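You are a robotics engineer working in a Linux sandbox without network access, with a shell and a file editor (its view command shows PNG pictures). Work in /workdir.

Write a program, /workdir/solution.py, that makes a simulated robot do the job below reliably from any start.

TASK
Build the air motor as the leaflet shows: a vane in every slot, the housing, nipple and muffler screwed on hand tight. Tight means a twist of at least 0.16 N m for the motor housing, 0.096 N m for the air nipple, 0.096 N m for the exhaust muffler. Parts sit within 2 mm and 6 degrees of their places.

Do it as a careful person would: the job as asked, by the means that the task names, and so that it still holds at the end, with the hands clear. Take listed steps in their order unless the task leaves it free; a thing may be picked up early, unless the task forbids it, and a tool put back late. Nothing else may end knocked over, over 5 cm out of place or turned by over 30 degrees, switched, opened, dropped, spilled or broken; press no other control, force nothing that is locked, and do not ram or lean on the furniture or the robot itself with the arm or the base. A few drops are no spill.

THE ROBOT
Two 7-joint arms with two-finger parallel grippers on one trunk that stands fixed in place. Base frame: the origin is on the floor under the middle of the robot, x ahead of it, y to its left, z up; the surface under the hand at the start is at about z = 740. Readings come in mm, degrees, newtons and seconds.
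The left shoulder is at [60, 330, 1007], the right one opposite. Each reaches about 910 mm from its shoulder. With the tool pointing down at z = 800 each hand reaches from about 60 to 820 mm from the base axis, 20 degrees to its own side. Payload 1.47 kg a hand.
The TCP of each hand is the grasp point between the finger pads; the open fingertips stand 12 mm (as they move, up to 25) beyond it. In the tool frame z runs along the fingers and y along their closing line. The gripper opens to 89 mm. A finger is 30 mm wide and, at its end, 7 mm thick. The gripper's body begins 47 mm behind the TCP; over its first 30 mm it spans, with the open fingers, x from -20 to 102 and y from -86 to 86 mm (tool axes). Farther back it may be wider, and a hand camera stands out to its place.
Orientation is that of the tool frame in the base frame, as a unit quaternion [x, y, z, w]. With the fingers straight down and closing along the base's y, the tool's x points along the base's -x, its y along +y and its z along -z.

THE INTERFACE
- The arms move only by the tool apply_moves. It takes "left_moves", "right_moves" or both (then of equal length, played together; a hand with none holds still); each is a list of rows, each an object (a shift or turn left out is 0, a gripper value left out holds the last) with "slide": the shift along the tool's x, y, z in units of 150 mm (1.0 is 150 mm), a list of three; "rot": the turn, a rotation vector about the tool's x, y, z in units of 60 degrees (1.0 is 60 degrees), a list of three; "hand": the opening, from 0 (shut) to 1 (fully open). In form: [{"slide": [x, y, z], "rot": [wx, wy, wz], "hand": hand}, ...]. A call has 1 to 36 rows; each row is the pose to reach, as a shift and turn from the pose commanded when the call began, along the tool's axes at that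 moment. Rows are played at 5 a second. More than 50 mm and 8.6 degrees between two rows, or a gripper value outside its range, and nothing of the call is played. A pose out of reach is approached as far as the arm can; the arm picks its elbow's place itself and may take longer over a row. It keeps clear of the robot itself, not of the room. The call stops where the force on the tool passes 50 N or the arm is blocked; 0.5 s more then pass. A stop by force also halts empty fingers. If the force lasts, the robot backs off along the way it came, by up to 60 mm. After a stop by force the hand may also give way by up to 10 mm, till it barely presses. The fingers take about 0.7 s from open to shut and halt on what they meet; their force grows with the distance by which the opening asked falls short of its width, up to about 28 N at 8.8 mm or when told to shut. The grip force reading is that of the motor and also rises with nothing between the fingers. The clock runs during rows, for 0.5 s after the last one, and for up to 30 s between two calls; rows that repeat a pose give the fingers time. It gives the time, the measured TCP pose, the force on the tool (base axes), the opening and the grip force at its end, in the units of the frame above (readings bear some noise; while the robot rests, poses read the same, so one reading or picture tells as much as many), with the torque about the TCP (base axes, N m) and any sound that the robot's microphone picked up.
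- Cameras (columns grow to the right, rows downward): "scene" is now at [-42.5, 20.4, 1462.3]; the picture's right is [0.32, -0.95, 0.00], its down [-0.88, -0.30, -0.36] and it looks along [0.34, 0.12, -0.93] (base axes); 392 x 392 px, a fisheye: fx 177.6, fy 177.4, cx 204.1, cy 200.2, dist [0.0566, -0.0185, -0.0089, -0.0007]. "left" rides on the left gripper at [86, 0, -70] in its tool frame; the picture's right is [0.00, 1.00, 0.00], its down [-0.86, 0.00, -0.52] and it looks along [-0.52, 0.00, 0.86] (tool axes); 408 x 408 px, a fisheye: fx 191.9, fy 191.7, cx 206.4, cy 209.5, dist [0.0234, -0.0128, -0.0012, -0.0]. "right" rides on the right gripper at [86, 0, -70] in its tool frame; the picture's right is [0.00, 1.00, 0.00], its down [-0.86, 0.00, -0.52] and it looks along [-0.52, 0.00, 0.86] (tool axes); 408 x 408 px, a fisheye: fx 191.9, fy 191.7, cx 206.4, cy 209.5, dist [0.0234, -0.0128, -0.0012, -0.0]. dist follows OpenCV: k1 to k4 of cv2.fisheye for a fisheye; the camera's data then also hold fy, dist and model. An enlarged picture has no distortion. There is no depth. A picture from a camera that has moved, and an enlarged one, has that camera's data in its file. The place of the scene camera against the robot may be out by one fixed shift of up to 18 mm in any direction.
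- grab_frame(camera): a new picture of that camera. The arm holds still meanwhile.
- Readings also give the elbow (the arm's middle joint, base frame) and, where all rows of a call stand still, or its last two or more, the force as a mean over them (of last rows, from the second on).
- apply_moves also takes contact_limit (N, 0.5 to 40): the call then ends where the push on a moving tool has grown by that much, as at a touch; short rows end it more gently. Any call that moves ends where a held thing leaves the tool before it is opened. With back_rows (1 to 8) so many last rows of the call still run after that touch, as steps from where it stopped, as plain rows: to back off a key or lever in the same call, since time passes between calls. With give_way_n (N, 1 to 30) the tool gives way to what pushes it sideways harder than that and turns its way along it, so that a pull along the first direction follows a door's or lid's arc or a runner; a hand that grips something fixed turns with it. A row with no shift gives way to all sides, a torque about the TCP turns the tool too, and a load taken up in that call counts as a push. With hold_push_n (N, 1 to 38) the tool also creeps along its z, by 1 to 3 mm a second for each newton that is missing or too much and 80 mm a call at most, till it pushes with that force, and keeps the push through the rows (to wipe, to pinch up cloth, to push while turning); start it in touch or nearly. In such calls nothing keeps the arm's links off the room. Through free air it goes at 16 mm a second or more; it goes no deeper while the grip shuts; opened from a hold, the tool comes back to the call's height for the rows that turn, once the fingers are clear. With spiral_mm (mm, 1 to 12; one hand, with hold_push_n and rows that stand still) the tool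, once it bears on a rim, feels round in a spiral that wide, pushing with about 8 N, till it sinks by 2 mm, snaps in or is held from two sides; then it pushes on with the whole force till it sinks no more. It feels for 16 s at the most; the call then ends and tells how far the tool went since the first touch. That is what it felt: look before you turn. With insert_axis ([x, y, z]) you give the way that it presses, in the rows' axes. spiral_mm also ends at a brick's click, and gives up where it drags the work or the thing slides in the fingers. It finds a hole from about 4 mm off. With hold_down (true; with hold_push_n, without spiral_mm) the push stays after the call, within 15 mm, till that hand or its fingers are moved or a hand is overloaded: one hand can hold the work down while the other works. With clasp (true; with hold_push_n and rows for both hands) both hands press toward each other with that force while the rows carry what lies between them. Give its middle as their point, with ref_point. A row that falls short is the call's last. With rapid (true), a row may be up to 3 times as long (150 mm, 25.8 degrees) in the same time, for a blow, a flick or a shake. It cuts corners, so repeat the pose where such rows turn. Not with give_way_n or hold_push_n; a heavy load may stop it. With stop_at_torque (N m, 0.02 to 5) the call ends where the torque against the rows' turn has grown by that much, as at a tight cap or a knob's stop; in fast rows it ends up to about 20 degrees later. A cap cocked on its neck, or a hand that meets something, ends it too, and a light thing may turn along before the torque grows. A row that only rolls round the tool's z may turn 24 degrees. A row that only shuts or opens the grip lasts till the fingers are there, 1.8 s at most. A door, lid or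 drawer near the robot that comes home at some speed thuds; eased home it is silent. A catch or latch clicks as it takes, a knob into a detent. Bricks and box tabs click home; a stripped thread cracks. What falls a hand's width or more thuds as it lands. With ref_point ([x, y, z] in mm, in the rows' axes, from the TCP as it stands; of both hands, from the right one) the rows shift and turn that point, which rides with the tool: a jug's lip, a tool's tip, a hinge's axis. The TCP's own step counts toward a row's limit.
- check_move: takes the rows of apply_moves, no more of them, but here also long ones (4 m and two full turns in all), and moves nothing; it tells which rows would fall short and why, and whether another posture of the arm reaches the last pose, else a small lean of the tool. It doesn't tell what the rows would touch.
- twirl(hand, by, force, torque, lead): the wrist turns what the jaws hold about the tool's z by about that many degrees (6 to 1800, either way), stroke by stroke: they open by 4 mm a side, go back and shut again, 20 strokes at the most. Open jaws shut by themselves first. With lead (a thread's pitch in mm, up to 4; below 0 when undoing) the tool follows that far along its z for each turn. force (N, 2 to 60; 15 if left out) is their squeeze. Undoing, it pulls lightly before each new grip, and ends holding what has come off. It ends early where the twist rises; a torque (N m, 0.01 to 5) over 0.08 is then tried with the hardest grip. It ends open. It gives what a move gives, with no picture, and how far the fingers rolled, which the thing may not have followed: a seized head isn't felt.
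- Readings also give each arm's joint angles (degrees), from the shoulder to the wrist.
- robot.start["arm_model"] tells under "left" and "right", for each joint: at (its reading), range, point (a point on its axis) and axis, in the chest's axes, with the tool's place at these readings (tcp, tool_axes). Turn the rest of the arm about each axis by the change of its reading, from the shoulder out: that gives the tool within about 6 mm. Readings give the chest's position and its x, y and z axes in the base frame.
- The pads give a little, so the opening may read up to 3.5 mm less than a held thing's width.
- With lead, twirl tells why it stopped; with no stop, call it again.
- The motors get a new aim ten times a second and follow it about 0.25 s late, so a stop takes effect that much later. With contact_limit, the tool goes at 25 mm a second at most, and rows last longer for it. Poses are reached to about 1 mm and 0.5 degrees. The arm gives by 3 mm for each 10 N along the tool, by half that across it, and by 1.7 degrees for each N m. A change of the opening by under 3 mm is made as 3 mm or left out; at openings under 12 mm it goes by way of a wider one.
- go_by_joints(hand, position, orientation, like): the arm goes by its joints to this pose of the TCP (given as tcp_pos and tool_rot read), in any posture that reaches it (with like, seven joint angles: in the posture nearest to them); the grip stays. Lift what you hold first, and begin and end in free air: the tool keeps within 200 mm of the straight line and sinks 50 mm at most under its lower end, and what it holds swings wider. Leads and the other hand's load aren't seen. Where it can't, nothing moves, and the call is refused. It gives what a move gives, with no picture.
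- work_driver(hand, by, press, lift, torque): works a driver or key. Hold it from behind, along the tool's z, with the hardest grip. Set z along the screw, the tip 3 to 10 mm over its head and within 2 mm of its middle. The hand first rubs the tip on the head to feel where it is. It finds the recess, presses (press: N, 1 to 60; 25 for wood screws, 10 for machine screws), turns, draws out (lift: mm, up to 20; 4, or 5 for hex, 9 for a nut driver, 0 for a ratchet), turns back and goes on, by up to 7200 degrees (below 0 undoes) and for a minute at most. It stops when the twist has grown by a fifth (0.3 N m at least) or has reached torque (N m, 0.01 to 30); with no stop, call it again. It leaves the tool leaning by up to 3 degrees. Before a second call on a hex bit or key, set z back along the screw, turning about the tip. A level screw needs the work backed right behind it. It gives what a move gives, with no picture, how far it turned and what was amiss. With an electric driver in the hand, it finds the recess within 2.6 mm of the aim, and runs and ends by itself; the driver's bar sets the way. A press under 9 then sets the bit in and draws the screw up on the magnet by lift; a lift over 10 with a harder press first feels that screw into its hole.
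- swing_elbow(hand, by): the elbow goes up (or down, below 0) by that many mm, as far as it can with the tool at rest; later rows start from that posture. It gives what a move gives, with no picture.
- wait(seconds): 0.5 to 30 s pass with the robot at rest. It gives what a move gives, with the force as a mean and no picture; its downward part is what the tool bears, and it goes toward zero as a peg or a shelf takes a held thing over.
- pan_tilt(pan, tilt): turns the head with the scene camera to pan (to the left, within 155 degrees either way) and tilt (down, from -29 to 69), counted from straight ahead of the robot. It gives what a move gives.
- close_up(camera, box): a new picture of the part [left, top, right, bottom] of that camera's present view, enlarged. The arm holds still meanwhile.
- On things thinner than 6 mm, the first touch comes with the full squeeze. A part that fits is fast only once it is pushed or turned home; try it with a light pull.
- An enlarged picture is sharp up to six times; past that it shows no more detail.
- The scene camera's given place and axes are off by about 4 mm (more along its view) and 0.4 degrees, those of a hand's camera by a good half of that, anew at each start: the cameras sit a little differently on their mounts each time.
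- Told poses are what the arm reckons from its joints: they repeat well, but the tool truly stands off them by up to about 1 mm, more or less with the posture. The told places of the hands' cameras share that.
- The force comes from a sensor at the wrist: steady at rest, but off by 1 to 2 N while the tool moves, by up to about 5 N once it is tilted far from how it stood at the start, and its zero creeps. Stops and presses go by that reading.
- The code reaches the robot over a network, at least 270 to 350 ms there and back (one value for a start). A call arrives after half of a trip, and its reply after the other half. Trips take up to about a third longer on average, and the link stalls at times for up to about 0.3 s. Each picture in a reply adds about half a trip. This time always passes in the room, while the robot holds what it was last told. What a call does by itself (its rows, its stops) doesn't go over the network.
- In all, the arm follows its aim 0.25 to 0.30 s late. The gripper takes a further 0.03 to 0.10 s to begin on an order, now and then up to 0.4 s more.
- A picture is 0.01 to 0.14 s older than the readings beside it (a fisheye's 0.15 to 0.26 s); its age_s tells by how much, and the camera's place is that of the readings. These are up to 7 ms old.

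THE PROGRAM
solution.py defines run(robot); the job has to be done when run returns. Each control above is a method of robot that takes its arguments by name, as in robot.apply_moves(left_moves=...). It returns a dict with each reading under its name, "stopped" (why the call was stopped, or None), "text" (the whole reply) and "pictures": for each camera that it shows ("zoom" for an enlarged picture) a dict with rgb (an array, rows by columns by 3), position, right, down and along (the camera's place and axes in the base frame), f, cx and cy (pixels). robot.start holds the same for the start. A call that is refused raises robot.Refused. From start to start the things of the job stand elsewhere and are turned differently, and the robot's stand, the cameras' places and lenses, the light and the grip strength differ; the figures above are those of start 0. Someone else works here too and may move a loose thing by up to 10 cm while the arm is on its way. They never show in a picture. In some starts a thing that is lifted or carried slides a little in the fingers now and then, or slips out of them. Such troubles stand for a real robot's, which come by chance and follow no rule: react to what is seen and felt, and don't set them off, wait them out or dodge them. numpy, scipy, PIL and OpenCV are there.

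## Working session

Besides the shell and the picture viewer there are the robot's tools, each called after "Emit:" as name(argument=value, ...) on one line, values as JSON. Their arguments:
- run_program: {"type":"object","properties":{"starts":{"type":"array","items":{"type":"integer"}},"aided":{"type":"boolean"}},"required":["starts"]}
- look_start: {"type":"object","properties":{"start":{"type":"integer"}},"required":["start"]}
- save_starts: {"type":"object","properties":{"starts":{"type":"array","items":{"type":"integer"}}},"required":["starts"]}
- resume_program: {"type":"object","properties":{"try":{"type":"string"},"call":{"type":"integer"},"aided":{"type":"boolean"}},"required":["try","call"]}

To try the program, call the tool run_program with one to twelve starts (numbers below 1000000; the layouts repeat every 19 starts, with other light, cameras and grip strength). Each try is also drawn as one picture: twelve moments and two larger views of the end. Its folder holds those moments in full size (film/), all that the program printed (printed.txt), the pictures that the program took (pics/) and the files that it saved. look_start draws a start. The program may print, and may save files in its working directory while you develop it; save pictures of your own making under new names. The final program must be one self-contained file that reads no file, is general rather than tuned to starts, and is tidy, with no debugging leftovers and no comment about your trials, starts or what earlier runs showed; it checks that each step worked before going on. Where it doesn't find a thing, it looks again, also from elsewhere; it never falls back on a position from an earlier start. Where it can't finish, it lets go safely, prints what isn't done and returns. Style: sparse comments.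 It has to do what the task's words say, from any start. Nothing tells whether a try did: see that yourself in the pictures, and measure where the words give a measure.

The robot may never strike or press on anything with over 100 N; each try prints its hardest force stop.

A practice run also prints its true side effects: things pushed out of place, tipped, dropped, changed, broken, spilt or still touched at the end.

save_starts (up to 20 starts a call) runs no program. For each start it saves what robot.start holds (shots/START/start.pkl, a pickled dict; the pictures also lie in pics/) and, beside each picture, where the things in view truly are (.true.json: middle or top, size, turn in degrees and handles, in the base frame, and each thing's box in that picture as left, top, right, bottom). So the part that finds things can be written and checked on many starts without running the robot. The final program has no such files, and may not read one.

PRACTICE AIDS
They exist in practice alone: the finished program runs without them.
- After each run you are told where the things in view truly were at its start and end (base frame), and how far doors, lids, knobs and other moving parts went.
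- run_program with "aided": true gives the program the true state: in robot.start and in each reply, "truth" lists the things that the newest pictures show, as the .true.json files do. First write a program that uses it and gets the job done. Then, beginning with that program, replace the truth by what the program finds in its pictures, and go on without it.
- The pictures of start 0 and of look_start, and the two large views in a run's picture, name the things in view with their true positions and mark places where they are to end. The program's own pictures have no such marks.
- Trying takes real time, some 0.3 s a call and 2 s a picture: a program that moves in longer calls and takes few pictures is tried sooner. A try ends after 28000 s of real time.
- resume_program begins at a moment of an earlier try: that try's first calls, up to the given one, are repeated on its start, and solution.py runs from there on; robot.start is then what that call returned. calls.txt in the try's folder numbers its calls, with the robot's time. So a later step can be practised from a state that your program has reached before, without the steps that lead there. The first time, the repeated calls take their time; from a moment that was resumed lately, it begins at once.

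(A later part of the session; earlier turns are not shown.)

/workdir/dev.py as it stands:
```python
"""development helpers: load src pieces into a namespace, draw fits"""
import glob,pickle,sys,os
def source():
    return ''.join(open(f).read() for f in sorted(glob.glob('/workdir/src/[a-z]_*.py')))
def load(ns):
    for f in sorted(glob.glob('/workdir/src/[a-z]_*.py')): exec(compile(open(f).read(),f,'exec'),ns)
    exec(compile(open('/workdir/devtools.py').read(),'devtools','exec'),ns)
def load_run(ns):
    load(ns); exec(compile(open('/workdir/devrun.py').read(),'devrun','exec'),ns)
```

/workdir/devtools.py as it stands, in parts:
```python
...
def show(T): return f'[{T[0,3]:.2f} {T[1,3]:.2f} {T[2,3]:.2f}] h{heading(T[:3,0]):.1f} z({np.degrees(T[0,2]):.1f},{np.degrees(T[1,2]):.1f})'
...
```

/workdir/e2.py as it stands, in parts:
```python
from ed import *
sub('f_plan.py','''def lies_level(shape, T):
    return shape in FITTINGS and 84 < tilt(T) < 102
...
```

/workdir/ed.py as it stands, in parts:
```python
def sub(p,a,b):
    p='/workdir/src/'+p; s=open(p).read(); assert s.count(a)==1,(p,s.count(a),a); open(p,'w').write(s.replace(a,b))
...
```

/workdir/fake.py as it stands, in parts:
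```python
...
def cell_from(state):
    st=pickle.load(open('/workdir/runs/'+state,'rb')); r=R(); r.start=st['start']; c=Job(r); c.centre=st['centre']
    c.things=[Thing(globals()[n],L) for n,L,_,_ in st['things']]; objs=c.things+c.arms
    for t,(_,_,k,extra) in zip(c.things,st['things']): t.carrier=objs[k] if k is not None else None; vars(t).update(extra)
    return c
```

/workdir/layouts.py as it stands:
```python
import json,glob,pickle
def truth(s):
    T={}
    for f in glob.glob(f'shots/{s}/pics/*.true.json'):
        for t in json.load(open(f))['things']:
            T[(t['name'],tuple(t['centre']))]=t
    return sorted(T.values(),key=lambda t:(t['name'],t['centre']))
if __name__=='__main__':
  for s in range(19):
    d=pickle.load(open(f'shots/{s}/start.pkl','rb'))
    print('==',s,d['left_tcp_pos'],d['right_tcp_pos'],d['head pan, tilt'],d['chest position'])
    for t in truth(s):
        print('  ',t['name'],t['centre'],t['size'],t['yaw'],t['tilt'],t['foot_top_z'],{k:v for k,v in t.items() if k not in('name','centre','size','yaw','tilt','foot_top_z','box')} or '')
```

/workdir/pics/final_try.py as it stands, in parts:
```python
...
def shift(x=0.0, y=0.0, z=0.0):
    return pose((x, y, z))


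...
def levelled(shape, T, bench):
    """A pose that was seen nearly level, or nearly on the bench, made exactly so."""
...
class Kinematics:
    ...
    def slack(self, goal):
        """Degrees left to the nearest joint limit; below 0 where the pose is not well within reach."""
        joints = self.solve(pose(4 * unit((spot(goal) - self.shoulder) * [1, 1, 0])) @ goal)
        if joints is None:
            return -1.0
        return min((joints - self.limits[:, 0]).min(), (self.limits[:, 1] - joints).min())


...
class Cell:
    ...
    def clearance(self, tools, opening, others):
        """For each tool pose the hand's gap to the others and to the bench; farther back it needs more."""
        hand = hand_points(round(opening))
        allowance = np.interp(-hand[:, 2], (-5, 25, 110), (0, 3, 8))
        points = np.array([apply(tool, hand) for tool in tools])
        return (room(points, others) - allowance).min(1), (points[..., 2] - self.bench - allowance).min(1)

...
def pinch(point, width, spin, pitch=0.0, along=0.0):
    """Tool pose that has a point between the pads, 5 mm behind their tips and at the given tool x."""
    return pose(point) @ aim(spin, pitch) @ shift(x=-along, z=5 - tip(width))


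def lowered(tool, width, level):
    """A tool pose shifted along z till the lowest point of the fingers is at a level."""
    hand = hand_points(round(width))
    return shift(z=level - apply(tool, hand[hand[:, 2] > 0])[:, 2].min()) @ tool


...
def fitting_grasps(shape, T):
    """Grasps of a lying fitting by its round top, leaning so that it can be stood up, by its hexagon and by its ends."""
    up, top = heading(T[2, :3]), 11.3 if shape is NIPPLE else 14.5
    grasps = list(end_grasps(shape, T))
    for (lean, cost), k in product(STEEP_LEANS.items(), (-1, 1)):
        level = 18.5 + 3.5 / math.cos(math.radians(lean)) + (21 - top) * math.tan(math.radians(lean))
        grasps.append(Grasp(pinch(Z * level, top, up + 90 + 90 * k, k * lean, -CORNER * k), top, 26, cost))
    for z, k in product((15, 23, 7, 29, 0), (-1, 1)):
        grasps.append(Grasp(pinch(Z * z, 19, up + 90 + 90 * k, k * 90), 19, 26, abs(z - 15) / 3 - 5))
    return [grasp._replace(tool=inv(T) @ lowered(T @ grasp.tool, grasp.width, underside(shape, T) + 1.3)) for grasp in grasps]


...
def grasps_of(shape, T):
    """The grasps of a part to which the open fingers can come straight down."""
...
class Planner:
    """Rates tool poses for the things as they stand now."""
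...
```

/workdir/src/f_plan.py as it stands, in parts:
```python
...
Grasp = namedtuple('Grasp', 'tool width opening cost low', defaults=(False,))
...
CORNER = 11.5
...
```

View /workdir/pics/v.png

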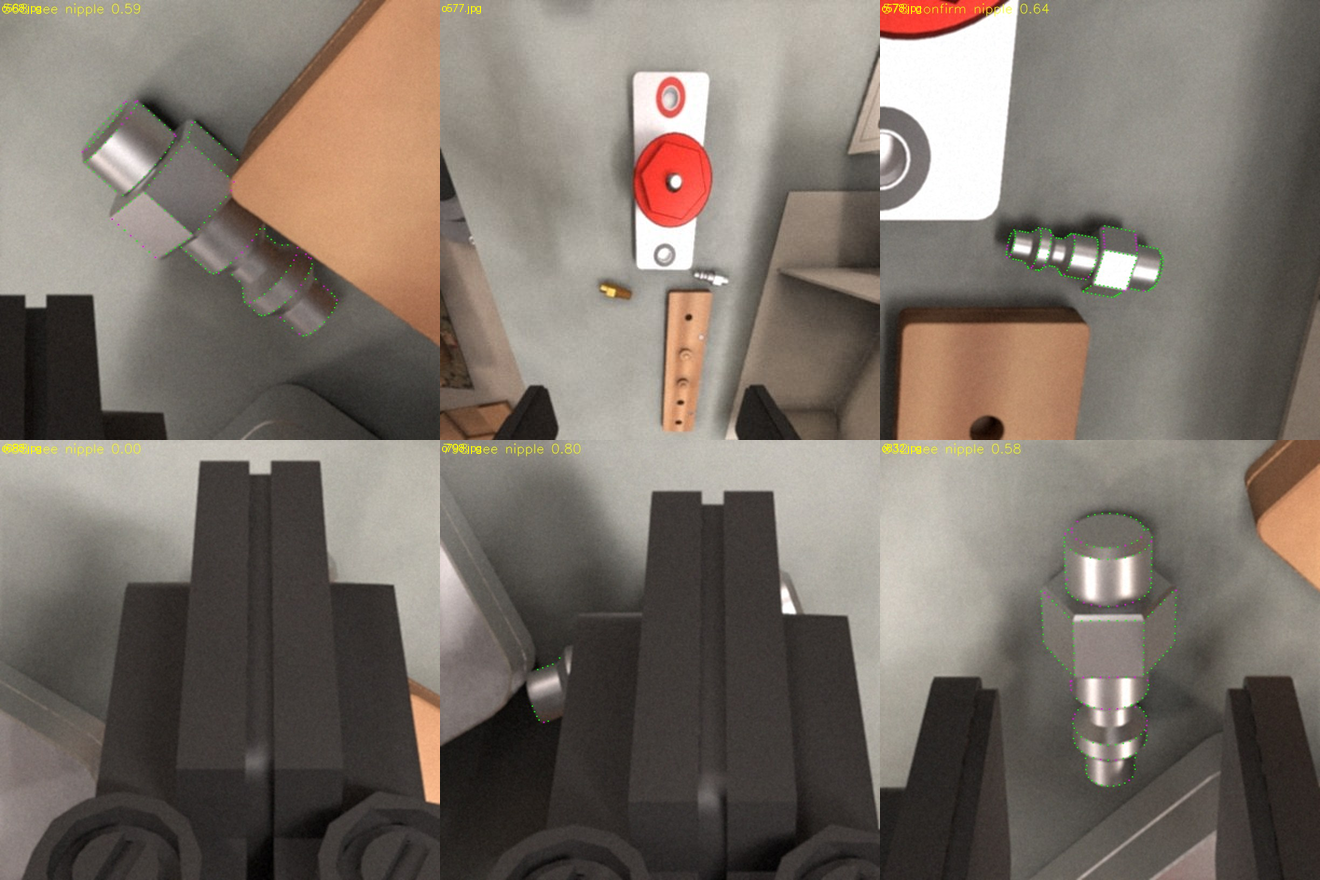

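```bash
cd /workdir && cat > t30.py <<'E'
from fake import *
import time
c=cell_from('043_start79/state564.pkl'); n=c.the(NIPPLE)
print(show(n.frame), show(c.the(MANIFOLD).frame), show(c.the(BEARING_RACK).frame), show(c.the(LEAFLET_BACK).frame))
n.put(levelled(NIPPLE,n.frame,740)); T=n.frame
P=Planner(c,n)
gs=list(grasps_of(NIPPLE,T)); print(len(gs),len(fitting_grasps(NIPPLE,T)))
for g in gs:
    tool=T@g.tool
    gaps,floor=c.clearance([shift(z=z)@tool for z in (0,7,25,55,85)],g.opening,P.others)
    print(show(tool),g.width,g.opening,round(g.cost,1),gaps.round(1),floor[0].round(1),[[round(a.kinematics.slack(shift(z=z)@tool)) for z in (0,55)] for a in c.arms])
E
python3 t30.py; grep -h "plan nipple" runs/032_start60/log.txt runs/029_start41/log.txt; grep -h "see manifold" runs/032_start60/log.txt | tail -1
```

```text
[775.97 -184.33 748.55] h-97.2 z(-56.8,7.2) [693.71 -77.80 740.03] h89.7 z(-0.0,0.0) [728.47 -325.94 739.98] h0.0 z(0.0,-0.0) [824.75 -310.99 740.00] h0.0 z(0.0,0.0)
50 50
[754.09 -181.57 764.91] h-97.2 z(0.0,-0.0) 44.1 51.1 20 [-4.1 -3.9  5.2 22.  22. ] 2.3 [[-1, -1], [47, 44]]
[753.49 -186.34 767.77] h-97.2 z(1.9,14.7) 44.1 51.1 28 [-4.6 -3.2 10.9 22.  22. ] 2.2 [[-1, -1], [57, 60]]
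[754.69 -176.79 767.77] h-97.2 z(-1.8,-14.7) 44.1 51.1 28 [-3.7 -0.1  5.2 22.  22. ] 2.2 [[-1, -1], [-1, -1]]
[752.92 -190.79 769.03] h-97.2 z(3.6,28.4) 44.1 51.1 40 [-4.  -2.4 12.1 22.  22. ] 2.1 [[-1, -1], [58, 63]]
[755.26 -172.34 769.03] h-97.2 z(-3.6,-28.4) 44.1 51.1 40 [-1.9 -0.9  5.6 18.  22. ] 2.1 [[-1, -1], [-1, -1]]
[752.96 -190.50 764.91] h-97.2 z(0.0,-0.0) 44.1 51.1 29 [-7.3 -5.7 10.2 22.  22. ] 2.3 [[-1, -1], [50, 48]]
[752.40 -194.97 767.77] h-97.2 z(1.9,14.7) 44.1 51.1 37 [-7.3 -5.8 12.2 22.  22. ] 2.2 [[-1, -1], [58, 61]]
[753.60 -185.42 767.77] h-97.2 z(-1.8,-14.7) 44.1 51.1 37 [-6.  -0.5 10.2 22.  22. ] 2.2 [[-1, -1], [-1, -1]]
[751.95 -198.53 769.03] h-97.2 z(3.6,28.4) 44.1 51.1 49 [-7.1 -5.9 12.1 22.  22. ] 2.1 [[-1, -1], [59, 64]]
[754.28 -180.08 769.03] h-97.2 z(-3.6,-28.4) 44.1 51.1 49 [-2.6  2.5 10.6 22.  22. ] 2.1 [[-1, -1], [-1, -1]]
[755.22 -172.64 764.91] h-97.2 z(0.0,-0.0) 44.1 51.1 29 [-1.5 -1.5  5.2 22.  22. ] 2.3 [[-1, -1], [44, 41]]
[754.58 -177.72 767.77] h-97.2 z(1.9,14.7) 44.1 51.1 37 [-1.  -0.8  8.8 22.  22. ] 2.2 [[-1, -1], [56, 59]]
[755.78 -168.17 767.77] h-97.2 z(-1.8,-14.7) 44.1 51.1 37 [-3.2 -1.9  5.2 22.  22. ] 2.2 [[-1, -1], [-1, -1]]
[753.90 -183.06 769.03] h-97.2 z(3.6,28.4) 44.1 51.1 49 [-1.1  0.2 10.8 22.  22. ] 2.1 [[-1, -1], [58, 63]]
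[756.23 -164.61 769.03] h-97.2 z(-3.6,-28.4) 44.1 51.1 49 [-3.5 -1.   4.1 15.5 22. ] 2.1 [[-1, -1], [-1, -1]]
[754.09 -181.57 764.91] h82.8 z(0.0,-0.0) 44.1 51.1 20 [-4.1 -3.9  5.2 22.  22. ] 2.3 [[-1, -1], [47, 44]]
[754.69 -176.79 767.77] h82.8 z(-1.8,-14.7) 44.1 51.1 28 [-3.7 -0.1  5.2 16.1 22. ] 2.2 [[-1, -1], [-1, -1]]
[753.49 -186.34 767.77] h82.8 z(1.9,14.7) 44.1 51.1 28 [-4.6 -3.2 10.9 22.  22. ] 2.2 [[-1, -1], [57, 60]]
[755.26 -172.34 769.03] h82.8 z(-3.6,-28.4) 44.1 51.1 40 [-1.9 -0.9  5.6 11.6 19.4] 2.1 [[-1, -1], [-1, -1]]
[752.92 -190.79 769.03] h82.8 z(3.6,28.4) 44.1 51.1 40 [-4.  -2.4 12.1 22.  22. ] 2.1 [[-1, -1], [58, 63]]
[755.22 -172.64 764.91] h82.8 z(0.0,-0.0) 44.1 51.1 29 [-1.5 -1.5  5.2 22.  22. ] 2.3 [[-1, -1], [44, 41]]
[755.78 -168.17 767.77] h82.8 z(-1.8,-14.7) 44.1 51.1 37 [-3.2 -1.9  5.2 15.8 22. ] 2.2 [[-1, -1], [-1, -1]]
[754.58 -177.72 767.77] h82.8 z(1.9,14.7) 44.1 51.1 37 [-1.  -0.8  8.8 22.  22. ] 2.2 [[-1, -1], [56, 59]]
[756.23 -164.61 769.03] h82.8 z(-3.6,-28.4) 44.1 51.1 49 [-3.5 -1.   4.1 11.4 22. ] 2.1 [[-1, -1], [-1, -1]]
[753.90 -183.06 769.03] h82.8 z(3.6,28.4) 44.1 51.1 49 [-0.9  0.2 10.8 22.  22. ] 2.1 [[-1, -1], [58, 63]]
[752.96 -190.50 764.91] h82.8 z(0.0,-0.0) 44.1 51.1 29 [-7.3 -5.7 10.2 22.  22. ] 2.3 [[-1, -1], [50, 48]]
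[753.60 -185.42 767.77] h82.8 z(-1.8,-14.7) 44.1 51.1 37 [-6.  -0.5 10.2 17.3 22. ] 2.2 [[-1, -1], [-1, -1]]
[752.40 -194.97 767.77] h82.8 z(1.9,14.7) 44.1 51.1 37 [-7.3 -5.8 12.2 22.  22. ] 2.2 [[-1, -1], [58, 61]]
[754.28 -180.08 769.03] h82.8 z(-3.6,-28.4) 44.1 51.1 49 [-2.6  2.5  9.7 11.4 19.1] 2.1 [[-1, -1], [-1, -1]]
[751.95 -198.53 769.03] h82.8 z(3.6,28.4) 44.1 51.1 49 [-7.1 -5.9 12.1 22.  22. ] 2.1 [[-1, -1], [59, 64]]
[736.52 -179.35 767.14] h172.8 z(49.2,-6.2) 11.3 26 0 [-12.2 -14.8 -11.3  -1.4  13.7] -42.9 [[35, 44], [38, 43]]
[736.52 -179.35 767.14] h-7.2 z(49.2,-6.2) 11.3 26 0 [-7.3 -6.7 -3.5  2.3 13.7] 1.3 [[35, 44], [38, 43]]
[736.99 -179.41 768.48] h172.8 z(45.4,-5.7) 11.3 26 0 [-13.   -8.   -7.3   3.1  18.7] -29.8 [[35, 45], [51, 58]]
[736.99 -179.41 768.48] h-7.2 z(45.4,-5.7) 11.3 26 0 [-7.2 -6.7 -3.   3.1 18.7] 1.3 [[35, 44], [51, 58]]
[737.07 -179.42 769.60] h172.8 z(40.2,-5.1) 11.3 26 2 [-7.3 -8.7 -5.9  4.5 22. ] -14.3 [[-1, 39], [64, 68]]
[737.07 -179.42 769.60] h-7.2 z(40.2,-5.1) 11.3 26 2 [-7.3 -6.7 -2.2  4.5 22. ] 1.3 [[-1, 39], [64, 74]]
[736.21 -179.31 770.17] h172.8 z(34.2,-4.3) 11.3 26 5 [-9.6 -9.  -1.5  9.  22. ] 1.3 [[-1, -1], [49, 47]]
[736.21 -179.31 770.17] h-7.2 z(34.2,-4.3) 11.3 26 5 [-6.9 -6.7 -1.5  9.  22. ] 1.3 [[-1, -1], [71, 79]]
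[733.93 -179.02 770.27] h172.8 z(28.4,-3.6) 11.3 26 8 [-7.1 -6.7 -1.3 12.6 22. ] 1.3 [[-1, -1], [36, 35]]
[733.93 -179.02 770.27] h-7.2 z(28.4,-3.6) 11.3 26 8 [-7.1 -6.7 -1.3 12.6 22. ] 1.3 [[-1, -1], [73, 79]]
[761.08 -182.45 766.46] h172.8 z(0.0,-0.0) 19 26 -5.0 [-6.4 -6.6 11.4 22.  22. ] 1.4 [[-1, -1], [14, 14]]
[761.08 -182.45 766.46] h-7.2 z(0.0,-0.0) 19 26 -5.0 [-7.7 -6.6 -0.6  8.1 16.7] 1.4 [[-1, -1], [40, 35]]
[753.15 -181.45 766.46] h172.8 z(0.0,-0.0) 19 26 -2.3 [-6.4 -6.6 11.4 22.  22. ] 1.4 [[-1, -1], [14, 14]]
[753.15 -181.45 766.46] h-7.2 z(0.0,-0.0) 19 26 -2.3 [-6.4 -6.6  7.  15.7 22. ] 1.4 [[-1, -1], [48, 46]]
[769.02 -183.45 766.46] h172.8 z(0.0,-0.0) 19 26 -2.3 [-6.3 -5.5 11.4 22.  22. ] 1.4 [[-1, -1], [-1, -1]]
[769.02 -183.45 766.46] h-7.2 z(0.0,-0.0) 19 26 -2.3 [-15.3 -13.3  -8.2   0.5   9.1] 1.4 [[-1, -1], [-1, -1]]
[747.19 -180.70 766.46] h172.8 z(0.0,-0.0) 19 26 -0.3 [-6.4 -6.6  6.4 22.  22. ] 1.4 [[-1, -1], [14, 14]]
[747.19 -180.70 766.46] h-7.2 z(0.0,-0.0) 19 26 -0.3 [-6.4 -6.6  6.4 21.4 22. ] 1.4 [[-1, -1], [53, 51]]
[775.97 -184.33 766.46] h172.8 z(0.0,-0.0) 19 26 0.0 [ 0.6  0.6 11.4 22.  22. ] 1.4 [[-1, -1], [-1, -1]]
[775.97 -184.33 766.46] h-7.2 z(0.0,-0.0) 19 26 0.0 [-22.  -20.  -14.8  -6.2   2.4] 1.4 [[-1, -1], [-1, -1]]
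[473 1030s] plan nipple right [751.25 -154.30 768.54] h-18.3 z(9.3,-3.1) [588.41 -66.69 769.51] h-60.0 z(4.9,-8.4)
[486 1069s] plan nipple left [580.29 -52.63 767.57] h-60.0 z(25.5,-44.1) [670.49 -5.66 796.60] h165.0 z(33.3,-8.9)
[722 1498s] see manifold 0.91 [692.11 -77.46 740.04] h90.1 z(0.1,0.1) d [-0.15 -0.31  0.65] r [-0.  -0.  -0.1]
```

```bash
cd /workdir && awk '/===== 14/,/===== 15/' runs/032_start60/log.txt | cut -c1-170 | head -12; awk '/===== 14/,/===== 15/' runs/029_start41/log.txt | cut -c1-170 | head -12; grep -h -A3 " drag " runs/0*/log.txt | grep -E "drag|confirm|see" | cut -c1-140 | head -60
```

```text
[401 770s] ===== 14 putting on the nipple
[401 770s] STATE 
[404 781s] see nipple 0.42 [776.29 -183.40 749.31] h-97.0 z(-56.8,7.2) d [-0.08  0.34 -0.23] r [0.1 0.5 0.2]
[406 786s] down off [ 0.07  0.2  -0.16] [ 0.1 -0.1  0.2] F [0.4 0.5 0. ] 
[409 792s] drag [17.5  30.31  0.  ] [ 0.5  0.3 -0.2]
[414 801s] confirm nipple 0.32 [747.75 -171.55 732.58] h30.8 z(-2.1,0.8) d [-11.53   2.25  -7.42] r [-1.4 -1.8 30.8]
[415 801s] confirm nipple 0.38 [754.80 -171.93 736.95] h-62.9 z(-12.6,1.7) d [-17.11 -21.6   -3.05] r [  5.4 -12.3 -61.9]
[416 801s] confirm nipple 0.53 [691.11 -149.96 757.66] h-147.8 z(-4.3,9.0) d [ 0.6  -2.06  5.66] r [   2.2  -13.3 -147.2]
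[417 801s] confirm nipple 0.25 [654.41 -153.24 773.95] h104.2 z(53.5,13.3) d [  3.14 -23.44  33.95] r [52.4 65.7 88.3]
[418 801s] confirm nipple 0.34 [649.42 -31.53 738.18] h15.3 z(0.1,-36.4) d [-5.86 -5.72 -1.82] r [39.1 -6.5 18.7]
[419 801s] confirm nipple 0.28 [431.82 -180.43 739.85] h110.6 z(37.3,-1.7) d [-31.45 -10.63  -0.15] r [ 42.2  23.4 111.2]
[428 882s] inspect nipple 0.22 [695.97 -148.59 744.94] h-152.8 z(-7.6,5.9) seed [ 691.11 -149.96  757.66]
[409 792s] drag [17.5  30.31  0.  ] [ 0.5  0.3 -0.2]
[414 801s] confirm nipple 0.32 [747.75 -171.55 732.58] h30.8 z(-2.1,0.8) d [-11.53   2.25  -7.42] r [-1.4 -1.8 30.8]
[415 801s] confirm nipple 0.38 [754.80 -171.93 736.95] h-62.9 z(-12.6,1.7) d [-17.11 -21.6   -3.05] r [  5.4 -12.3 -61.9]
[416 801s] confirm nipple 0.53 [691.11 -149.96 757.66] h-147.8 z(-4.3,9.0) d [ 0.6  -2.06  5.66] r [   2.2  -13.3 -147.2]
[445 950s] drag [17.5  30.31  0.  ] [ 0.7  0.4 -0.1]
[450 959s] confirm nipple 0.34 [755.89 -152.26 735.66] h-93.7 z(-11.4,0.3) d [-3.22  3.88 -4.34] r [  9.1  -9.  -93.4]
[451 959s] confirm nipple 0.32 [747.32 -150.33 736.93] h-157.2 z(-1.3,-2.0) d [-24.09  -7.41  -3.07] r [   2.3    2.3 -157.2]
[452 959s] confirm nipple 0.52 [696.19 -149.69 772.11] h-132.4 z(-12.7,10.9) d [ 5.85 -3.7  20.11] r [   9.3  -19.3 -131.3]
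[757 1731s] drag [-35.   0.   0.] [ 0.8  0.7 -0.7]
[762 1738s] confirm muffler 0.58 [478.04 -374.87 751.47] h158.4 z(20.9,53.0) d [ -8.74 -26.6   11.47] r [ 23.6 121.5 110.3]
[763 1738s] confirm muffler 0.42 [474.53 -373.44 751.83] h158.9 z(20.9,53.0) d [ 23.53 -14.71  11.83] r [ 18.7 121.  107.6]
[764 1738s] confirm muffler 0.29 [495.01 -390.78 745.03] h107.0 z(54.7,8.9) d [-35.77  -4.26  -0.97] r [ 74.   52.6 105.5]
[805 1851s] drag [-35.   0.   0.] [ 1.1  0.3 -1. ]
[810 1858s] confirm muffler 0.62 [476.75 -369.10 751.52] h166.9 z(12.9,55.5) d [ -4.26 -27.36  11.52] r [ 14.9 126.6 114.7]
[811 1858s] confirm muffler 0.63 [476.85 -369.08 751.20] h167.0 z(12.8,55.6) d [ 21.51 -15.72  11.2 ] r [ 14.7 126.1 115.2]
[812 1858s] confirm muffler 0.26 [535.40 -400.81 753.42] h-121.4 z(-20.7,34.5) d [  4.3  -14.94   7.42] r [  -2.5  -52.2 -106.1]
[883 2054s] drag [-35.   0.   0.] [2.4 0.5 3.1]
[888 2064s] confirm muffler 0.70 [342.13 -3.72 749.38] h-167.7 z(-12.1,55.8) d [  4.88 -16.98   9.38] r [  13.4 -126.2 -115.4]
[889 2064s] confirm muffler 0.28 [388.14 67.43 746.15] h62.4 z(18.9,-14.5) d [-5.08  5.06 -1.85] r [24.2  9.2 62.3]
[890 2064s] confirm muffler 0.23 [392.98 211.23 772.87] h175.0 z(1.7,57.1) d [-6.09  0.85 24.87] r [ -37.7 -111.8 -104. ]
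[475 936s] drag [ 0. 35.  0.] [-0.2 -1.5  3.1]
[480 945s] confirm vane 0.91 [581.84 142.27 744.97] h6.6 z(6.1,-56.6) d [-1.98 13.47  4.97] r [84.   1.3  8.6]
[489 964s] inspect vane 0.87 [586.15 108.02 741.95] h-173.3 z(-6.7,56.9) seed [581.84 142.27 744.97]
[656 1342s] drag [ 0. 35.  0.] [-0.1 -0.3  3.5]
[662 1354s] confirm vane 0.91 [505.16 18.69 748.45] h-57.7 z(-48.4,-29.6) d [16.16  9.47  8.45] r [ 71.2 -45.2 -42.8]
[671 1374s] inspect vane 0.89 [506.69 20.23 740.66] h-59.6 z(-49.4,-29.0) seed [505.16  18.69 748.45]
[674 1393s] see vane 0.86 [507.05 20.41 741.03] h-59.6 z(-49.4,-29.0) d [0.35 0.18 0.37] r [ 3.   0.8 -0. ]
[680 1405s] drag [ 0. 35.  0.] [-0.6 -1.3  4.4]
[685 1413s] confirm vane 0.91 [505.67 51.02 747.73] h-59.3 z(-49.2,-28.3) d [17.42  9.97  7.73] r [ 71.3 -46.1 -44.4]
[694 1432s] inspect vane 0.85 [507.20 52.17 741.10] h-61.1 z(-50.2,-27.7) seed [505.67  51.02 747.73]
[764 1624s] drag [ 0. 35.  0.] [ 0.  -0.9  2. ]
[769 1631s] confirm vane 0.93 [480.03 12.08 750.27] h92.7 z(57.1,3.1) d [-17.24  -1.85  10.27] r [61.2 71.  69.2]
[778 1653s] inspect vane 0.90 [482.23 12.97 741.20] h93.6 z(57.2,3.6) seed [480.03  12.08 750.27]
[249 477s] drag [ 0. 35.  0.] [-0.5 -1.4  3.3]
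[254 485s] confirm vane 0.91 [481.52 187.84 743.96] h-36.6 z(-33.8,-46.0) d [ 8.7  12.53  3.96] r [ 83.  -24.6 -31.9]
[263 504s] inspect vane 0.88 [483.06 188.18 741.58] h-36.7 z(-34.1,-46.0) seed [481.52 187.84 743.96]
[383 654s] drag [35.  0.  0.] [ 0.1 -1.9 -1.5]
[389 663s] confirm vane 0.94 [494.90 328.64 743.11] h4.9 z(4.7,-57.0) d [-2.16 19.43  3.11] r [87.   0.9  6.5]
[401 685s] inspect vane 0.88 [494.72 328.79 740.28] h4.9 z(4.9,-57.1) seed [494.9  328.64 743.11]
[573 1214s] drag [17.5  30.31  0.  ] [-0.2  0.  -0.1]
[578 1224s] confirm nipple 0.64 [776.70 -177.32 749.06] h-100.3 z(-56.4,10.3) d [22.56 -7.42  9.06] r [ 64.3 -77.2 -76.5]
[579 1224s] confirm nipple 0.63 [776.86 -177.55 748.84] h-100.3 z(-56.4,10.2) d [  4.69 -26.51   8.84] r [ 64.3 -77.4 -76.3]
[580 1224s] confirm nipple 0.21 [699.68 -144.59 763.36] h-132.3 z(-14.0,12.0) d [ 8.32  1.04 11.36] r [  10.2  -21.3 -130.9]
[603 1339s] drag [17.5  30.31  0.  ] [-0.2  0.  -0.4]
[608 1348s] confirm nipple 0.63 [774.57 -177.52 748.36] h-101.8 z(-56.1,11.7) d [23.03 -8.49  8.36] r [ 63.4 -78.8 -77. ]
[609 1348s] confirm nipple 0.31 [762.14 -161.39 747.34] h163.6 z(-15.0,-54.5) d [ -9.99 -18.24   7.34] r [  -8.7 -106.7  123.8]
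[610 1348s] confirm nipple 0.20 [698.34 -148.44 767.38] h-114.6 z(-18.2,25.6) d [ 7.61 -1.93 15.38] r [   0.3  -38.8 -106.4]
[634 1463s] drag [17.5  30.31  0.  ] [-0.1  0.6 -0.3]
[639 1473s] confirm nipple 0.60 [774.15 -173.67 748.11] h-103.4 z(-55.7,13.3) d [22.18 -8.37  8.11] r [ 63.  -79.9 -78.4]
[640 1473s] confirm nipple 0.62 [774.26 -173.69 748.26] h-103.2 z(-55.8,13.1) d [  4.08 -31.02   8.26] r [ 63.3 -80.4 -77.8]
[641 1473s] confirm nipple 0.22 [695.89 -147.59 763.00] h-159.2 z(-10.3,19.6) d [ 4.78 -0.9  11.  ] r [   9.7  -30.6 -156.9]
[664 1587s] drag [17.5  30.31  0.  ] [ 0.   0.  -0.4]
[669 1597s] confirm nipple 0.61 [768.96 -168.69 752.02] h-98.8 z(-55.8,8.7) d [16.21 -3.63 12.02] r [ 71.9 -83.5 -70.3]
[670 1597s] confirm nipple 0.60 [769.02 -168.75 751.92] h81.4 z(-55.7,8.5) d [ -1.57 -30.51  11.92] r [-81.4 -70.1  57.9]
[671 1597s] confirm nipple 0.21 [695.76 -146.64 765.74] h-134.4 z(-10.0,20.3) d [ 3.86 -0.33 13.74] r [   1.4  -29.3 -130.7]
[693 1701s] drag [30.31 17.5   0.  ] [-0.2  0.4 -0.3]
[698 1709s] confirm nipple 0.64 [768.44 -172.41 748.43] h-99.5 z(-56.5,9.4) d [19.94 -5.27  8.43] r [ 65.1 -77.1 -75.5]
[699 1709s] confirm nipple 0.63 [768.53 -172.53 748.35] h80.6 z(-56.5,9.3) d [ -9.26 -24.61   8.35] r [-74.9 -62.8  62.2]
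[700 1709s] confirm nipple 0.22 [700.28 -154.36 756.71] h-128.2 z(-12.9,24.8) d [ 8.31 -7.63  4.71] r [   0.1  -35.8 -121.9]
[723 1818s] drag [30.31 17.5   0.  ] [ 0.1  0.3 -0.4]
```

```bash
cd /workdir && cp -r src old/src_h && cat ed.py && python3 - <<'E'
from ed import *
sub('f_plan','''    """Grasps of a lying fitting by its round top, leaning so that it can be stood up, by its hexagon and by its ends."""''',
'''    """Grasps of a lying fitting: by its top, leaning so that it can be stood up, by its hexagon, by one end or by both."""''')
sub('f_plan','''    return [grasp._replace(tool=inv(T) @ lowered(''','''    for (z, side), lean, k in product(((2.5, -1), (38, 1)), (0, 15), (-1, 1)):
        grasps.append(Grasp(pinch(Z * z, 12.4, up + 90 + 90 * k, k * (90 + side * lean), side * CORNER * k), 12.4, 21, 25))
    return [grasp._replace(tool=inv(T) @ lowered(''')
E
python3 t30.py | tail -9
```

```text
def sub(p,a,b):
    p='/workdir/src/'+p; s=open(p).read(); assert s.count(a)==1,(p,s.count(a),a); open(p,'w').write(s.replace(a,b))
def cut(p,start,end,new):
    p='/workdir/src/'+p; s=open(p).read(); a=s.index(start); b=s.index(end,a) if end else len(s); open(p,'w').write(s[:a]+new+s[b:])
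[761.08 -182.45 766.46] h-7.2 z(0.0,-0.0) 19 26 -5.0 [-7.7 -6.6 -0.6  8.1 16.7] 1.4 [[-1, -1], [40, 35]]
[753.15 -181.45 766.46] h172.8 z(0.0,-0.0) 19 26 -2.3 [-6.4 -6.6 11.4 22.  22. ] 1.4 [[-1, -1], [14, 14]]
[753.15 -181.45 766.46] h-7.2 z(0.0,-0.0) 19 26 -2.3 [-6.4 -6.6  7.  15.7 22. ] 1.4 [[-1, -1], [48, 46]]
[769.02 -183.45 766.46] h172.8 z(0.0,-0.0) 19 26 -2.3 [-6.3 -5.5 11.4 22.  22. ] 1.4 [[-1, -1], [-1, -1]]
[769.02 -183.45 766.46] h-7.2 z(0.0,-0.0) 19 26 -2.3 [-15.3 -13.3  -8.2   0.5   9.1] 1.4 [[-1, -1], [-1, -1]]
[747.19 -180.70 766.46] h172.8 z(0.0,-0.0) 19 26 -0.3 [-6.4 -6.6  6.4 22.  22. ] 1.4 [[-1, -1], [14, 14]]
[747.19 -180.70 766.46] h-7.2 z(0.0,-0.0) 19 26 -0.3 [-6.4 -6.6  6.4 21.4 22. ] 1.4 [[-1, -1], [53, 51]]
[775.97 -184.33 766.46] h172.8 z(0.0,-0.0) 19 26 0.0 [ 0.6  0.6 11.4 22.  22. ] 1.4 [[-1, -1], [-1, -1]]
[775.97 -184.33 766.46] h-7.2 z(0.0,-0.0) 19 26 0.0 [-22.  -20.  -14.8  -6.2   2.4] 1.4 [[-1, -1], [-1, -1]]Traceback (most recent call last):
  File "<stdin>", line 2, in <module>
  File "/workdir/ed.py", line 2, in sub
    p='/workdir/src/'+p; s=open(p).read(); assert s.count(a)==1,(p,s.count(a),a); open(p,'w').write(s.replace(a,b))
                           ~~~~^^^
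FileNotFoundError: [Errno 2] No such file or directory: '/workdir/src/f_plan'
```

```bash
cd /workdir && python3 - <<'E'
from ed import *
sub('f_plan.py','''    """Grasps of a lying fitting by its round top, leaning so that it can be stood up, by its hexagon and by its ends."""''',
'''    """Grasps of a lying fitting: by its top, leaning so that it can be stood up, by its hexagon, by one end or by both."""''')
sub('f_plan.py','''    return [grasp._replace(tool=inv(T) @ lowered(''','''    for (z, side), lean, k in product(((2.5, -1), (38, 1)), (0, 15), (-1, 1)):
        grasps.append(Grasp(pinch(Z * z, 12.4, up + 90 + 90 * k, k * (90 + side * lean), side * CORNER * k), 12.4, 21, 25))
    return [grasp._replace(tool=inv(T) @ lowered(''')
E
python3 t30.py | tail -9
```

```text
[769.02 -183.45 766.46] h-7.2 z(0.0,-0.0) 19 26 -2.3 [-15.3 -13.3  -8.2   0.5   9.1] 1.4 [[-1, -1], [-1, -1]]
[747.19 -180.70 766.46] h172.8 z(0.0,-0.0) 19 26 -0.3 [-6.4 -6.6  6.4 22.  22. ] 1.4 [[-1, -1], [14, 14]]
[747.19 -180.70 766.46] h-7.2 z(0.0,-0.0) 19 26 -0.3 [-6.4 -6.6  6.4 21.4 22. ] 1.4 [[-1, -1], [53, 51]]
[775.97 -184.33 766.46] h172.8 z(0.0,-0.0) 19 26 0.0 [ 0.6  0.6 11.4 22.  22. ] 1.4 [[-1, -1], [-1, -1]]
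[775.97 -184.33 766.46] h-7.2 z(0.0,-0.0) 19 26 0.0 [-22.  -20.  -14.8  -6.2   2.4] 1.4 [[-1, -1], [-1, -1]]
[726.86 -178.13 766.38] h172.8 z(0.0,-0.0) 12.4 21 25 [-5.9 -5.8  4.2 15.5 22. ] 1.2 [[-1, -1], [15, 15]]
[726.86 -178.13 766.38] h-7.2 z(0.0,-0.0) 12.4 21 25 [-5.9 -5.8  4.2 15.5 22. ] 1.2 [[-1, -1], [60, 63]]
[732.40 -178.83 769.18] h172.8 z(-14.7,1.9) 12.4 21 25 [-6.  -5.8  7.1 22.  22. ] 1.2 [[-1, -1], [-1, -1]]
[732.40 -178.83 769.18] h-7.2 z(-14.7,1.9) 12.4 21 25 [-6.  -5.8  7.1 18.5 22. ] 1.2 [[-1, -1], [-1, -1]]
```

```bash
cd /workdir && python3 - <<'E'
from ed import *
sub('f_plan.py','12.4, 21, 25))','12.4, 26, 25))')
E
python3 t30.py | tail -8
```

```text
[784.89 -185.46 766.38] h172.8 z(0.0,-0.0) 12.4 26 25 [ 9.4  9.6 11.6 22.  22. ] 1.4 [[-1, -1], [-1, -1]]
[784.89 -185.46 766.38] h-7.2 z(0.0,-0.0) 12.4 26 25 [-30.6 -28.6 -23.4 -14.8  -6.1] 1.4 [[-1, -1], [-1, -1]]
[779.35 -184.76 769.19] h172.8 z(14.7,-1.9) 12.4 26 25 [ 6.3  7.2 11.7 22.  22. ] 1.4 [[-1, -1], [19, 18]]
[779.35 -184.76 769.19] h-7.2 z(14.7,-1.9) 12.4 26 25 [-2.4 -0.3  4.8 13.4 22. ] 1.4 [[-1, -1], [60, 65]]
[726.86 -178.13 766.38] h172.8 z(0.0,-0.0) 12.4 26 25 [-6.4 -6.6  4.3 14.6 22. ] 1.4 [[-1, -1], [15, 15]]
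[726.86 -178.13 766.38] h-7.2 z(0.0,-0.0) 12.4 26 25 [-6.4 -6.6  4.3 14.6 22. ] 1.4 [[-1, -1], [60, 63]]
[732.40 -178.83 769.18] h172.8 z(-14.7,1.9) 12.4 26 25 [-7.3 -6.6  7.2 22.  22. ] 1.4 [[-1, -1], [-1, -1]]
[732.40 -178.83 769.18] h-7.2 z(-14.7,1.9) 12.4 26 25 [-7.3 -6.6  7.2 18.5 22. ] 1.4 [[-1, -1], [-1, -1]]
```

```bash
cd /workdir && awk '/===== 5 /,/===== 6 /' runs/043_start71/log.txt | grep -v slid | sed 's/stopped in row.*//' | cut -c1-150 | head -48; awk '/===== 10 /,/===== 11 /' runs/043_start71/log.txt | grep -v slid | sed 's/stopped in row.*/ST/' | cut -c1-150
```

```text
[176 328s] ===== 5 vane 2 [-100.  -23.  127. -119.] [-119.   85.  136.  -57.]
[176 328s] STATE 
[176 328s] plan vane left [419.67 378.73 796.02] h0.1 z(0.0,-0.0) [542.48 73.31 835.58] h-15.2 z(-0.0,-0.0)
[180 339s] see vane 0.89 [410.62 378.75 743.91] h0.4 z(-0.1,0.1) d [-0.04 54.04  3.92] r [-0.1 -0.1  0.3]
[182 344s] down off [0.4  0.36 0.75] [ 0.1  0.  -0.2] F [-0.2  0.8 -0.6] 
[184 347s] grip off [ 0.2  -0.04  0.15] [ 0.1  0.  -0.2] F [-0.2  0.4 -0.6] 3.0 
[188 354s] held vane 0.82 [531.84 92.22 836.75] h44.8 z(-0.4,-0.4) d [1.81 0.   0.28] r [-0.   0.6  0. ]
[189 354s] see manifold 0.94 [519.76 79.77 739.81] h89.9 z(-0.0,0.1) d [-0.51  0.26  0.07] r [-0.1 -0.  -0.1]
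[190 354s] see rotor 0.97 [519.57 79.22 766.42] h-135.0 z(-0.0,0.1) d [-0.58  0.19 26.6 ] r [-0.   0.   0.3]
[190 354s] align off [1.49 2.15 0.42] [ 0.4 -0.4 -0.2] F [-0.1  0.6 -0.5] 3.16 
[193 360s] see manifold 0.94 [520.13 79.70 739.82] h89.9 z(-0.0,0.1) d [ 0.37 -0.07  0.01] r [-0.  0.  0.]
[194 360s] see rotor 0.99 [519.86 79.25 766.42] h-135.1 z(-0.0,0.1) d [-0.49  0.27 26.6 ] r [ 0.  -0.  -0.1]
[194 360s] align off [0.29 0.5  0.12] [-0.1 -0.  -0.1] F [ 0.   0.2 -0.7] 0.53 
[195 363s] lower off [ 0.34 -0.1  31.82] [-0.1 -0.  -0.1] F [0.1 0.2 0.3] 46.93 
[197 364s] held vane 0.67 [530.34 90.23 820.48] h45.3 z(0.1,-0.3) d [ 0.07 -0.    0.11] r [ 0.  -0.1  0. ]
[198 364s] see manifold 0.93 [520.19 79.62 739.79] h90.0 z(0.0,0.1) d [ 0.06 -0.08 -0.03] r [-0.  0.  0.]
[199 364s] see rotor 0.98 [519.84 78.93 766.39] h-135.1 z(0.0,0.1) d [-0.74  0.36 26.6 ] r [-0.  0. -0.]
[199 364s] align off [0.16 0.47 5.94] [0.4 0.1 0.4] F [ 0.   0.5 -0.8] 0.82 
[200 368s] lower off [ 0.92 -0.01 31.74] [-0.   0.1 -0.1] F [-0.1  0.4  0.2] 46.85 
[202 370s] see manifold 0.93 [520.05 79.66 739.77] h90.0 z(0.0,0.1) d [-0.14  0.04 -0.01] r [-0.  0. -0.]
[203 370s] see rotor 0.98 [519.81 78.83 766.38] h-135.3 z(0.0,0.1) d [-0.89  0.25 26.6 ] r [ 0.   0.  -0.3]
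[203 370s] align off [-0.91  0.42 -0.34] [-0.   0.   0.2] F [ 0.   0.5 -0.4] 1.01 
[204 373s] lower off [ 0.36  0.24 31.56] [-0.   0.   0.2] F [-0.1  0.6 -0.7] 46.66 
[206 374s] see manifold 0.92 [519.79 79.86 739.85] h90.0 z(0.0,0.1) d [-0.26  0.2   0.08] r [-0.  0. -0.]
[207 374s] see rotor 0.97 [519.50 79.11 766.45] h-134.9 z(0.0,0.1) d [-0.81  0.3  26.6 ] r [-0.  -0.   0.5]
[207 374s] align off [-0.06  0.63 -0.12] [-0.   0.1 -0.3] F [ 0.2  0.7 -0.4] 0.64 
[208 377s] lower off [ 0.51  0.85 31.68] [-0.   0.1 -0.3] F [ 0.   0.8 -0.7] 46.79 
[210 379s] see manifold 0.92 [519.95 79.28 739.75] h89.9 z(0.0,0.1) d [ 0.16 -0.58 -0.1 ] r [ 0. -0. -0.]
[211 379s] see rotor 0.98 [519.76 78.80 766.36] h-135.1 z(0.0,0.1) d [-0.54  0.2  26.6 ] r [ 0.  -0.  -0.1]
[211 379s] align off [-1.07  0.38 -0.62] [-0.1 -0.4  0.4] F [ 0.1  0.6 -0.4] 0.75 
[212 382s] lower off [ 1.2  -0.39 31.28] [0.4 0.1 0.4] F [-0.1  0.8  0.4] 46.35 
[214 383s] see manifold 0.93 [519.96 79.64 739.62] h89.9 z(0.0,0.2) d [ 0.01  0.36 -0.13] r [-0.  0. -0.]
[215 383s] see rotor 0.97 [519.69 78.91 766.22] h-135.1 z(0.0,0.2) d [-0.8   0.29 26.6 ] r [-0. -0. -0.]
[215 383s] align off [-0.93  0.6  -0.38] [-0.1  0.1 -0.1] F [ 0.2  0.5 -0.5] 1.14 
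[216 386s] lower off [ 0.05  0.55 31.52] [-0.1  0.1 -0.2] F [-0.1  0.9  0. ] 46.65 
[218 388s] see manifold 0.93 [519.99 79.49 739.91] h90.0 z(0.0,0.2) d [ 0.03 -0.15  0.29] r [-0.   0.   0.1]
[219 388s] see rotor 0.98 [519.56 78.88 766.51] h-135.1 z(0.0,0.2) d [-0.7   0.45 26.6 ] r [-0.  -0.  -0.1]
[219 388s] align off [-0.17  0.56  0.54] [-0.1 -0.5 -0.1] F [-0.2  0.6 -0.5] 0.55 
[220 391s] lower off [ 0.59  0.73 31.43] [-0.1 -0.5 -0.1] F [-0.2  0.6  0.1] 46.5 
[222 393s] see manifold 0.93 [520.20 79.42 739.66] h89.9 z(0.0,0.2) d [ 0.21 -0.08 -0.25] r [-0.   0.  -0.1]
[223 393s] see rotor 0.98 [519.91 78.87 766.26] h-135.1 z(0.0,0.2) d [-0.65  0.3  26.6 ] r [ 0.  -0.   0.1]
[223 393s] align off [-0.91 -0.33 -0.4 ] [-0.2  0.1 -0.1] F [ 0.   0.6 -0.5] 1.11 
[224 396s] lower off [ 0.55  0.15 31.4 ] [-0.2  0.1 -0. ] F [-0.2  0.3  0.1] 46.53 
[226 397s] see manifold 0.92 [519.83 79.46 739.89] h90.1 z(0.0,0.2) d [-0.37  0.04  0.24] r [-0.  -0.   0.1]
[227 397s] see rotor 0.98 [519.48 78.65 766.50] h-135.0 z(0.0,0.3) d [-0.92  0.36 26.6 ] r [-0.  -0.  -0.1]
[227 397s] align off [0.   0.28 0.37] [0.4 0.2 0.4] F [-0.2  1.1 -0.5] 0.64 
[228 400s] lower off [ 0.27  0.88 31.36] [0.4 0.2 0.2] F [-0.3  1.   0.3] 46.44 
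[230 402s] see manifold 0.93 [520.25 79.53 739.72] h90.0 z(0.0,0.2) d [ 0.42  0.07 -0.17] r [ 0.   0.  -0.1]
[405 734s] ===== 10 end plate [ -30.  -42.    2. -118.] [ -5.  59.  75. -92.]
[405 734s] STATE 
[405 734s] plan end plate left [359.16 480.47 771.73] h90.9 z(0.0,-0.0) [519.50 80.47 841.30] h-90.0 z(0.0,-0.1)
[409 750s] see end plate 0.90 [359.39 480.52 739.67] h-89.3 z(0.0,0.0) d [0.23 0.06 0.02] r [-0.   0.  -0.2]
[411 754s] down off [ 0.21 -0.13  0.25] [0.3 0.  0.1] F [-0.1  0.8 -0.6] 
[412 756s] grip off [ 0.21 -0.13  0.25] [ 0.3  0.  -0.1] F [ 0.   0.8 -0.7] 34.0 
[416 766s] held end plate 0.81 [520.37 80.72 862.16] h90.0 z(-0.3,-0.3) d [ 0.24 -0.02  2.21] r [ 0.1 -0.4  0.1]
[417 766s] see manifold 0.96 [520.02 79.50 739.45] h90.1 z(-0.0,0.1) d [ 0.47 -0.78  0.22] r [0. 0. 0.]
[417 766s] align off [ 0.21  0.78 -2.28] [ 0.4 -0.3 -0.1] F [ 0.   0.7 -1.9] 1.09 
[419 769s] held end plate 0.80 [520.63 79.90 850.20] h90.0 z(0.0,0.3) d [ 0.02 -0.06  0.07] r [ 0.   0.1 -0. ]
[420 769s] see manifold 0.98 [520.40 79.62 739.64] h90.0 z(-0.0,0.0) d [0.38 0.12 0.2 ] r [ 0.1  0.  -0.1]
[420 769s] align off [ 0.25  0.37 -0.44] [-0.3  0.   0. ] F [ 0.   0.6 -2.2] 0.33 
[421 775s] lower off [-0.25 -0.51  5.06] [-0.3  0.2  0. ] F [ 0.   0.5 -0.6] 73.06 ST
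[423 779s] lower off [-0.15 -0.01  5.06] [0.1 0.1 0. ] F [0.4 0.1 0.3] 73.06 ST
[425 782s] held end plate 0.80 [520.21 81.02 856.27] h90.0 z(-0.0,-3.9) d [-0.34 -0.01 -0.06] r [ 0.1 -4.3 -0. ]
[426 782s] see manifold 0.97 [520.27 79.59 739.76] h90.0 z(0.0,-0.0) d [-0.13 -0.03  0.12] r [0. 0. 0.]
[426 782s] align off [-0.07 -0.9   5.58] [ 3.9 -0.  -0.1] F [ 0.   0.8 -2.4] 1.44 
[428 785s] see manifold 0.99 [520.50 79.84 739.82] h90.0 z(0.0,-0.0) d [0.24 0.25 0.05] r [ 0.  0. -0.]
[428 785s] align off [ 0.19  0.35 -0.07] [-0.1 -0.1 -0. ] F [ 0.1  0.8 -2.5] 0.39 
[429 790s] lower off [ 0.39 -0.65  4.73] [-0.1 -0.1 -0. ] F [ 0.1  0.7 -0.5] 72.73 ST
[431 795s] lower off [ 0.49 -0.25  5.03] [-0.1 -0.1 -0. ] F [0.  0.6 0.2] 73.03 ST
[434 798s] see manifold 0.88 [520.48 79.57 739.94] h90.0 z(0.0,-0.0) d [-0.03 -0.27  0.12] r [ 0.  0. -0.]
[435 798s] see end plate 0.89 [521.14 80.60 813.02] h89.2 z(0.4,-4.5) d [ 1.07 -0.65 73.08] r [ 4.5  0.4 -0.8]
[435 798s] SEAT end plate 73.08 70.0
[437 802s] see manifold 0.88 [520.49 79.52 739.85] h90.0 z(0.0,-0.0) d [ 0.01 -0.05 -0.09] r [ 0. -0. -0.]
[439 807s] down off [ 0.18 -0.44  3.67] [0.1 0.1 0.2] F [-0.2  0.8 -0.2] ST
[440 813s] down off [ 0.68 -1.14  3.57] [-0.  -0.2  0.2] F [-0.4  0.8  4.4] 
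[441 819s] down off [ 1.18 -1.54  3.37] [-0.  -0.2  0.2] F [ 0.2 -0.4  7.9] 
[442 825s] down off [ 2.28 -1.94  3.47] [ 0.2 -0.1  0.2] F [-2.8  3.2 19.6] 
[443 828s] TROUBLE the end plate is not on its seat
[457 844s] inspect end plate 0.90 [521.73 79.66 812.61] h84.8 z(0.8,-5.4) seed [520.51  79.47 815.85]
[457 844s] plan end plate left [522.18 76.66 844.54] h-80.2 z(-0.8,5.4) [520.51 79.44 841.93] h-75.0 z(-0.0,0.0)
[461 861s] see end plate 0.92 [521.20 79.67 812.61] h85.6 z(0.5,-5.1) d [-0.54  0.01 -0.  ] r [-0.3 -0.3  0.8]
[463 865s] down off [ 0.06 -0.12 -0.65] [0.1 0.1 0. ] F [ 0.4  0.7 -0.4] 
[464 867s] grip off [ 0.36 -0.12 -0.55] [ 0.1 -0.   0.1] F [ 0.4  0.6 -0.5] 34.0 
[468 872s] held end plate 0.79 [520.39 79.14 864.93] h90.2 z(-0.2,0.1) d [0.05 0.02 0.02] r [ 0.3  0.1 -0.1]
[469 872s] see manifold 0.96 [520.46 79.30 739.57] h89.9 z(0.0,-0.0) d [-0.03 -0.22 -0.28] r [ 0.  -0.  -0.1]
[469 872s] align off [-0.23  0.03  0.37] [-0.2 -0.3  0.4] F [-0.2  0.9 -2.2] 0.11 
[471 875s] held end plate 0.79 [520.62 79.32 850.13] h89.8 z(-0.2,-0.0) d [ 0.   -0.01  0.  ] r [ 0.1 -0.  -0.1]
[472 875s] see manifold 0.97 [520.33 79.68 739.24] h89.8 z(0.0,-0.1) d [-0.13  0.38 -0.33] r [ 0. -0. -0.]
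[472 875s] align off [ 0.17 -0.24 -0.11] [-0.  -0.2 -0. ] F [-0.2  0.7 -2.1] 0.37 
[473 882s] lower off [-0.13 -0.28  3.09] [-0.2 -0.2 -0. ] F [-0.1  0.7 -0.7] 71.09 ST
[476 885s] see manifold 0.97 [520.52 79.59 739.52] h89.9 z(-0.0,-0.1) d [ 0.19 -0.1   0.29] r [ 0. -0.  0.]
[477 885s] see end plate 0.93 [520.33 79.43 810.09] h89.3 z(-0.0,0.1) d [-0.06  0.19 70.57] r [-0.2 -0.  -0.5]
[477 885s] SEAT end plate 70.57 70.0
[477 885s] ===== 11 second bearing [-97. -29. 118. -67.] [-125.   79.  135.  -63.]
```

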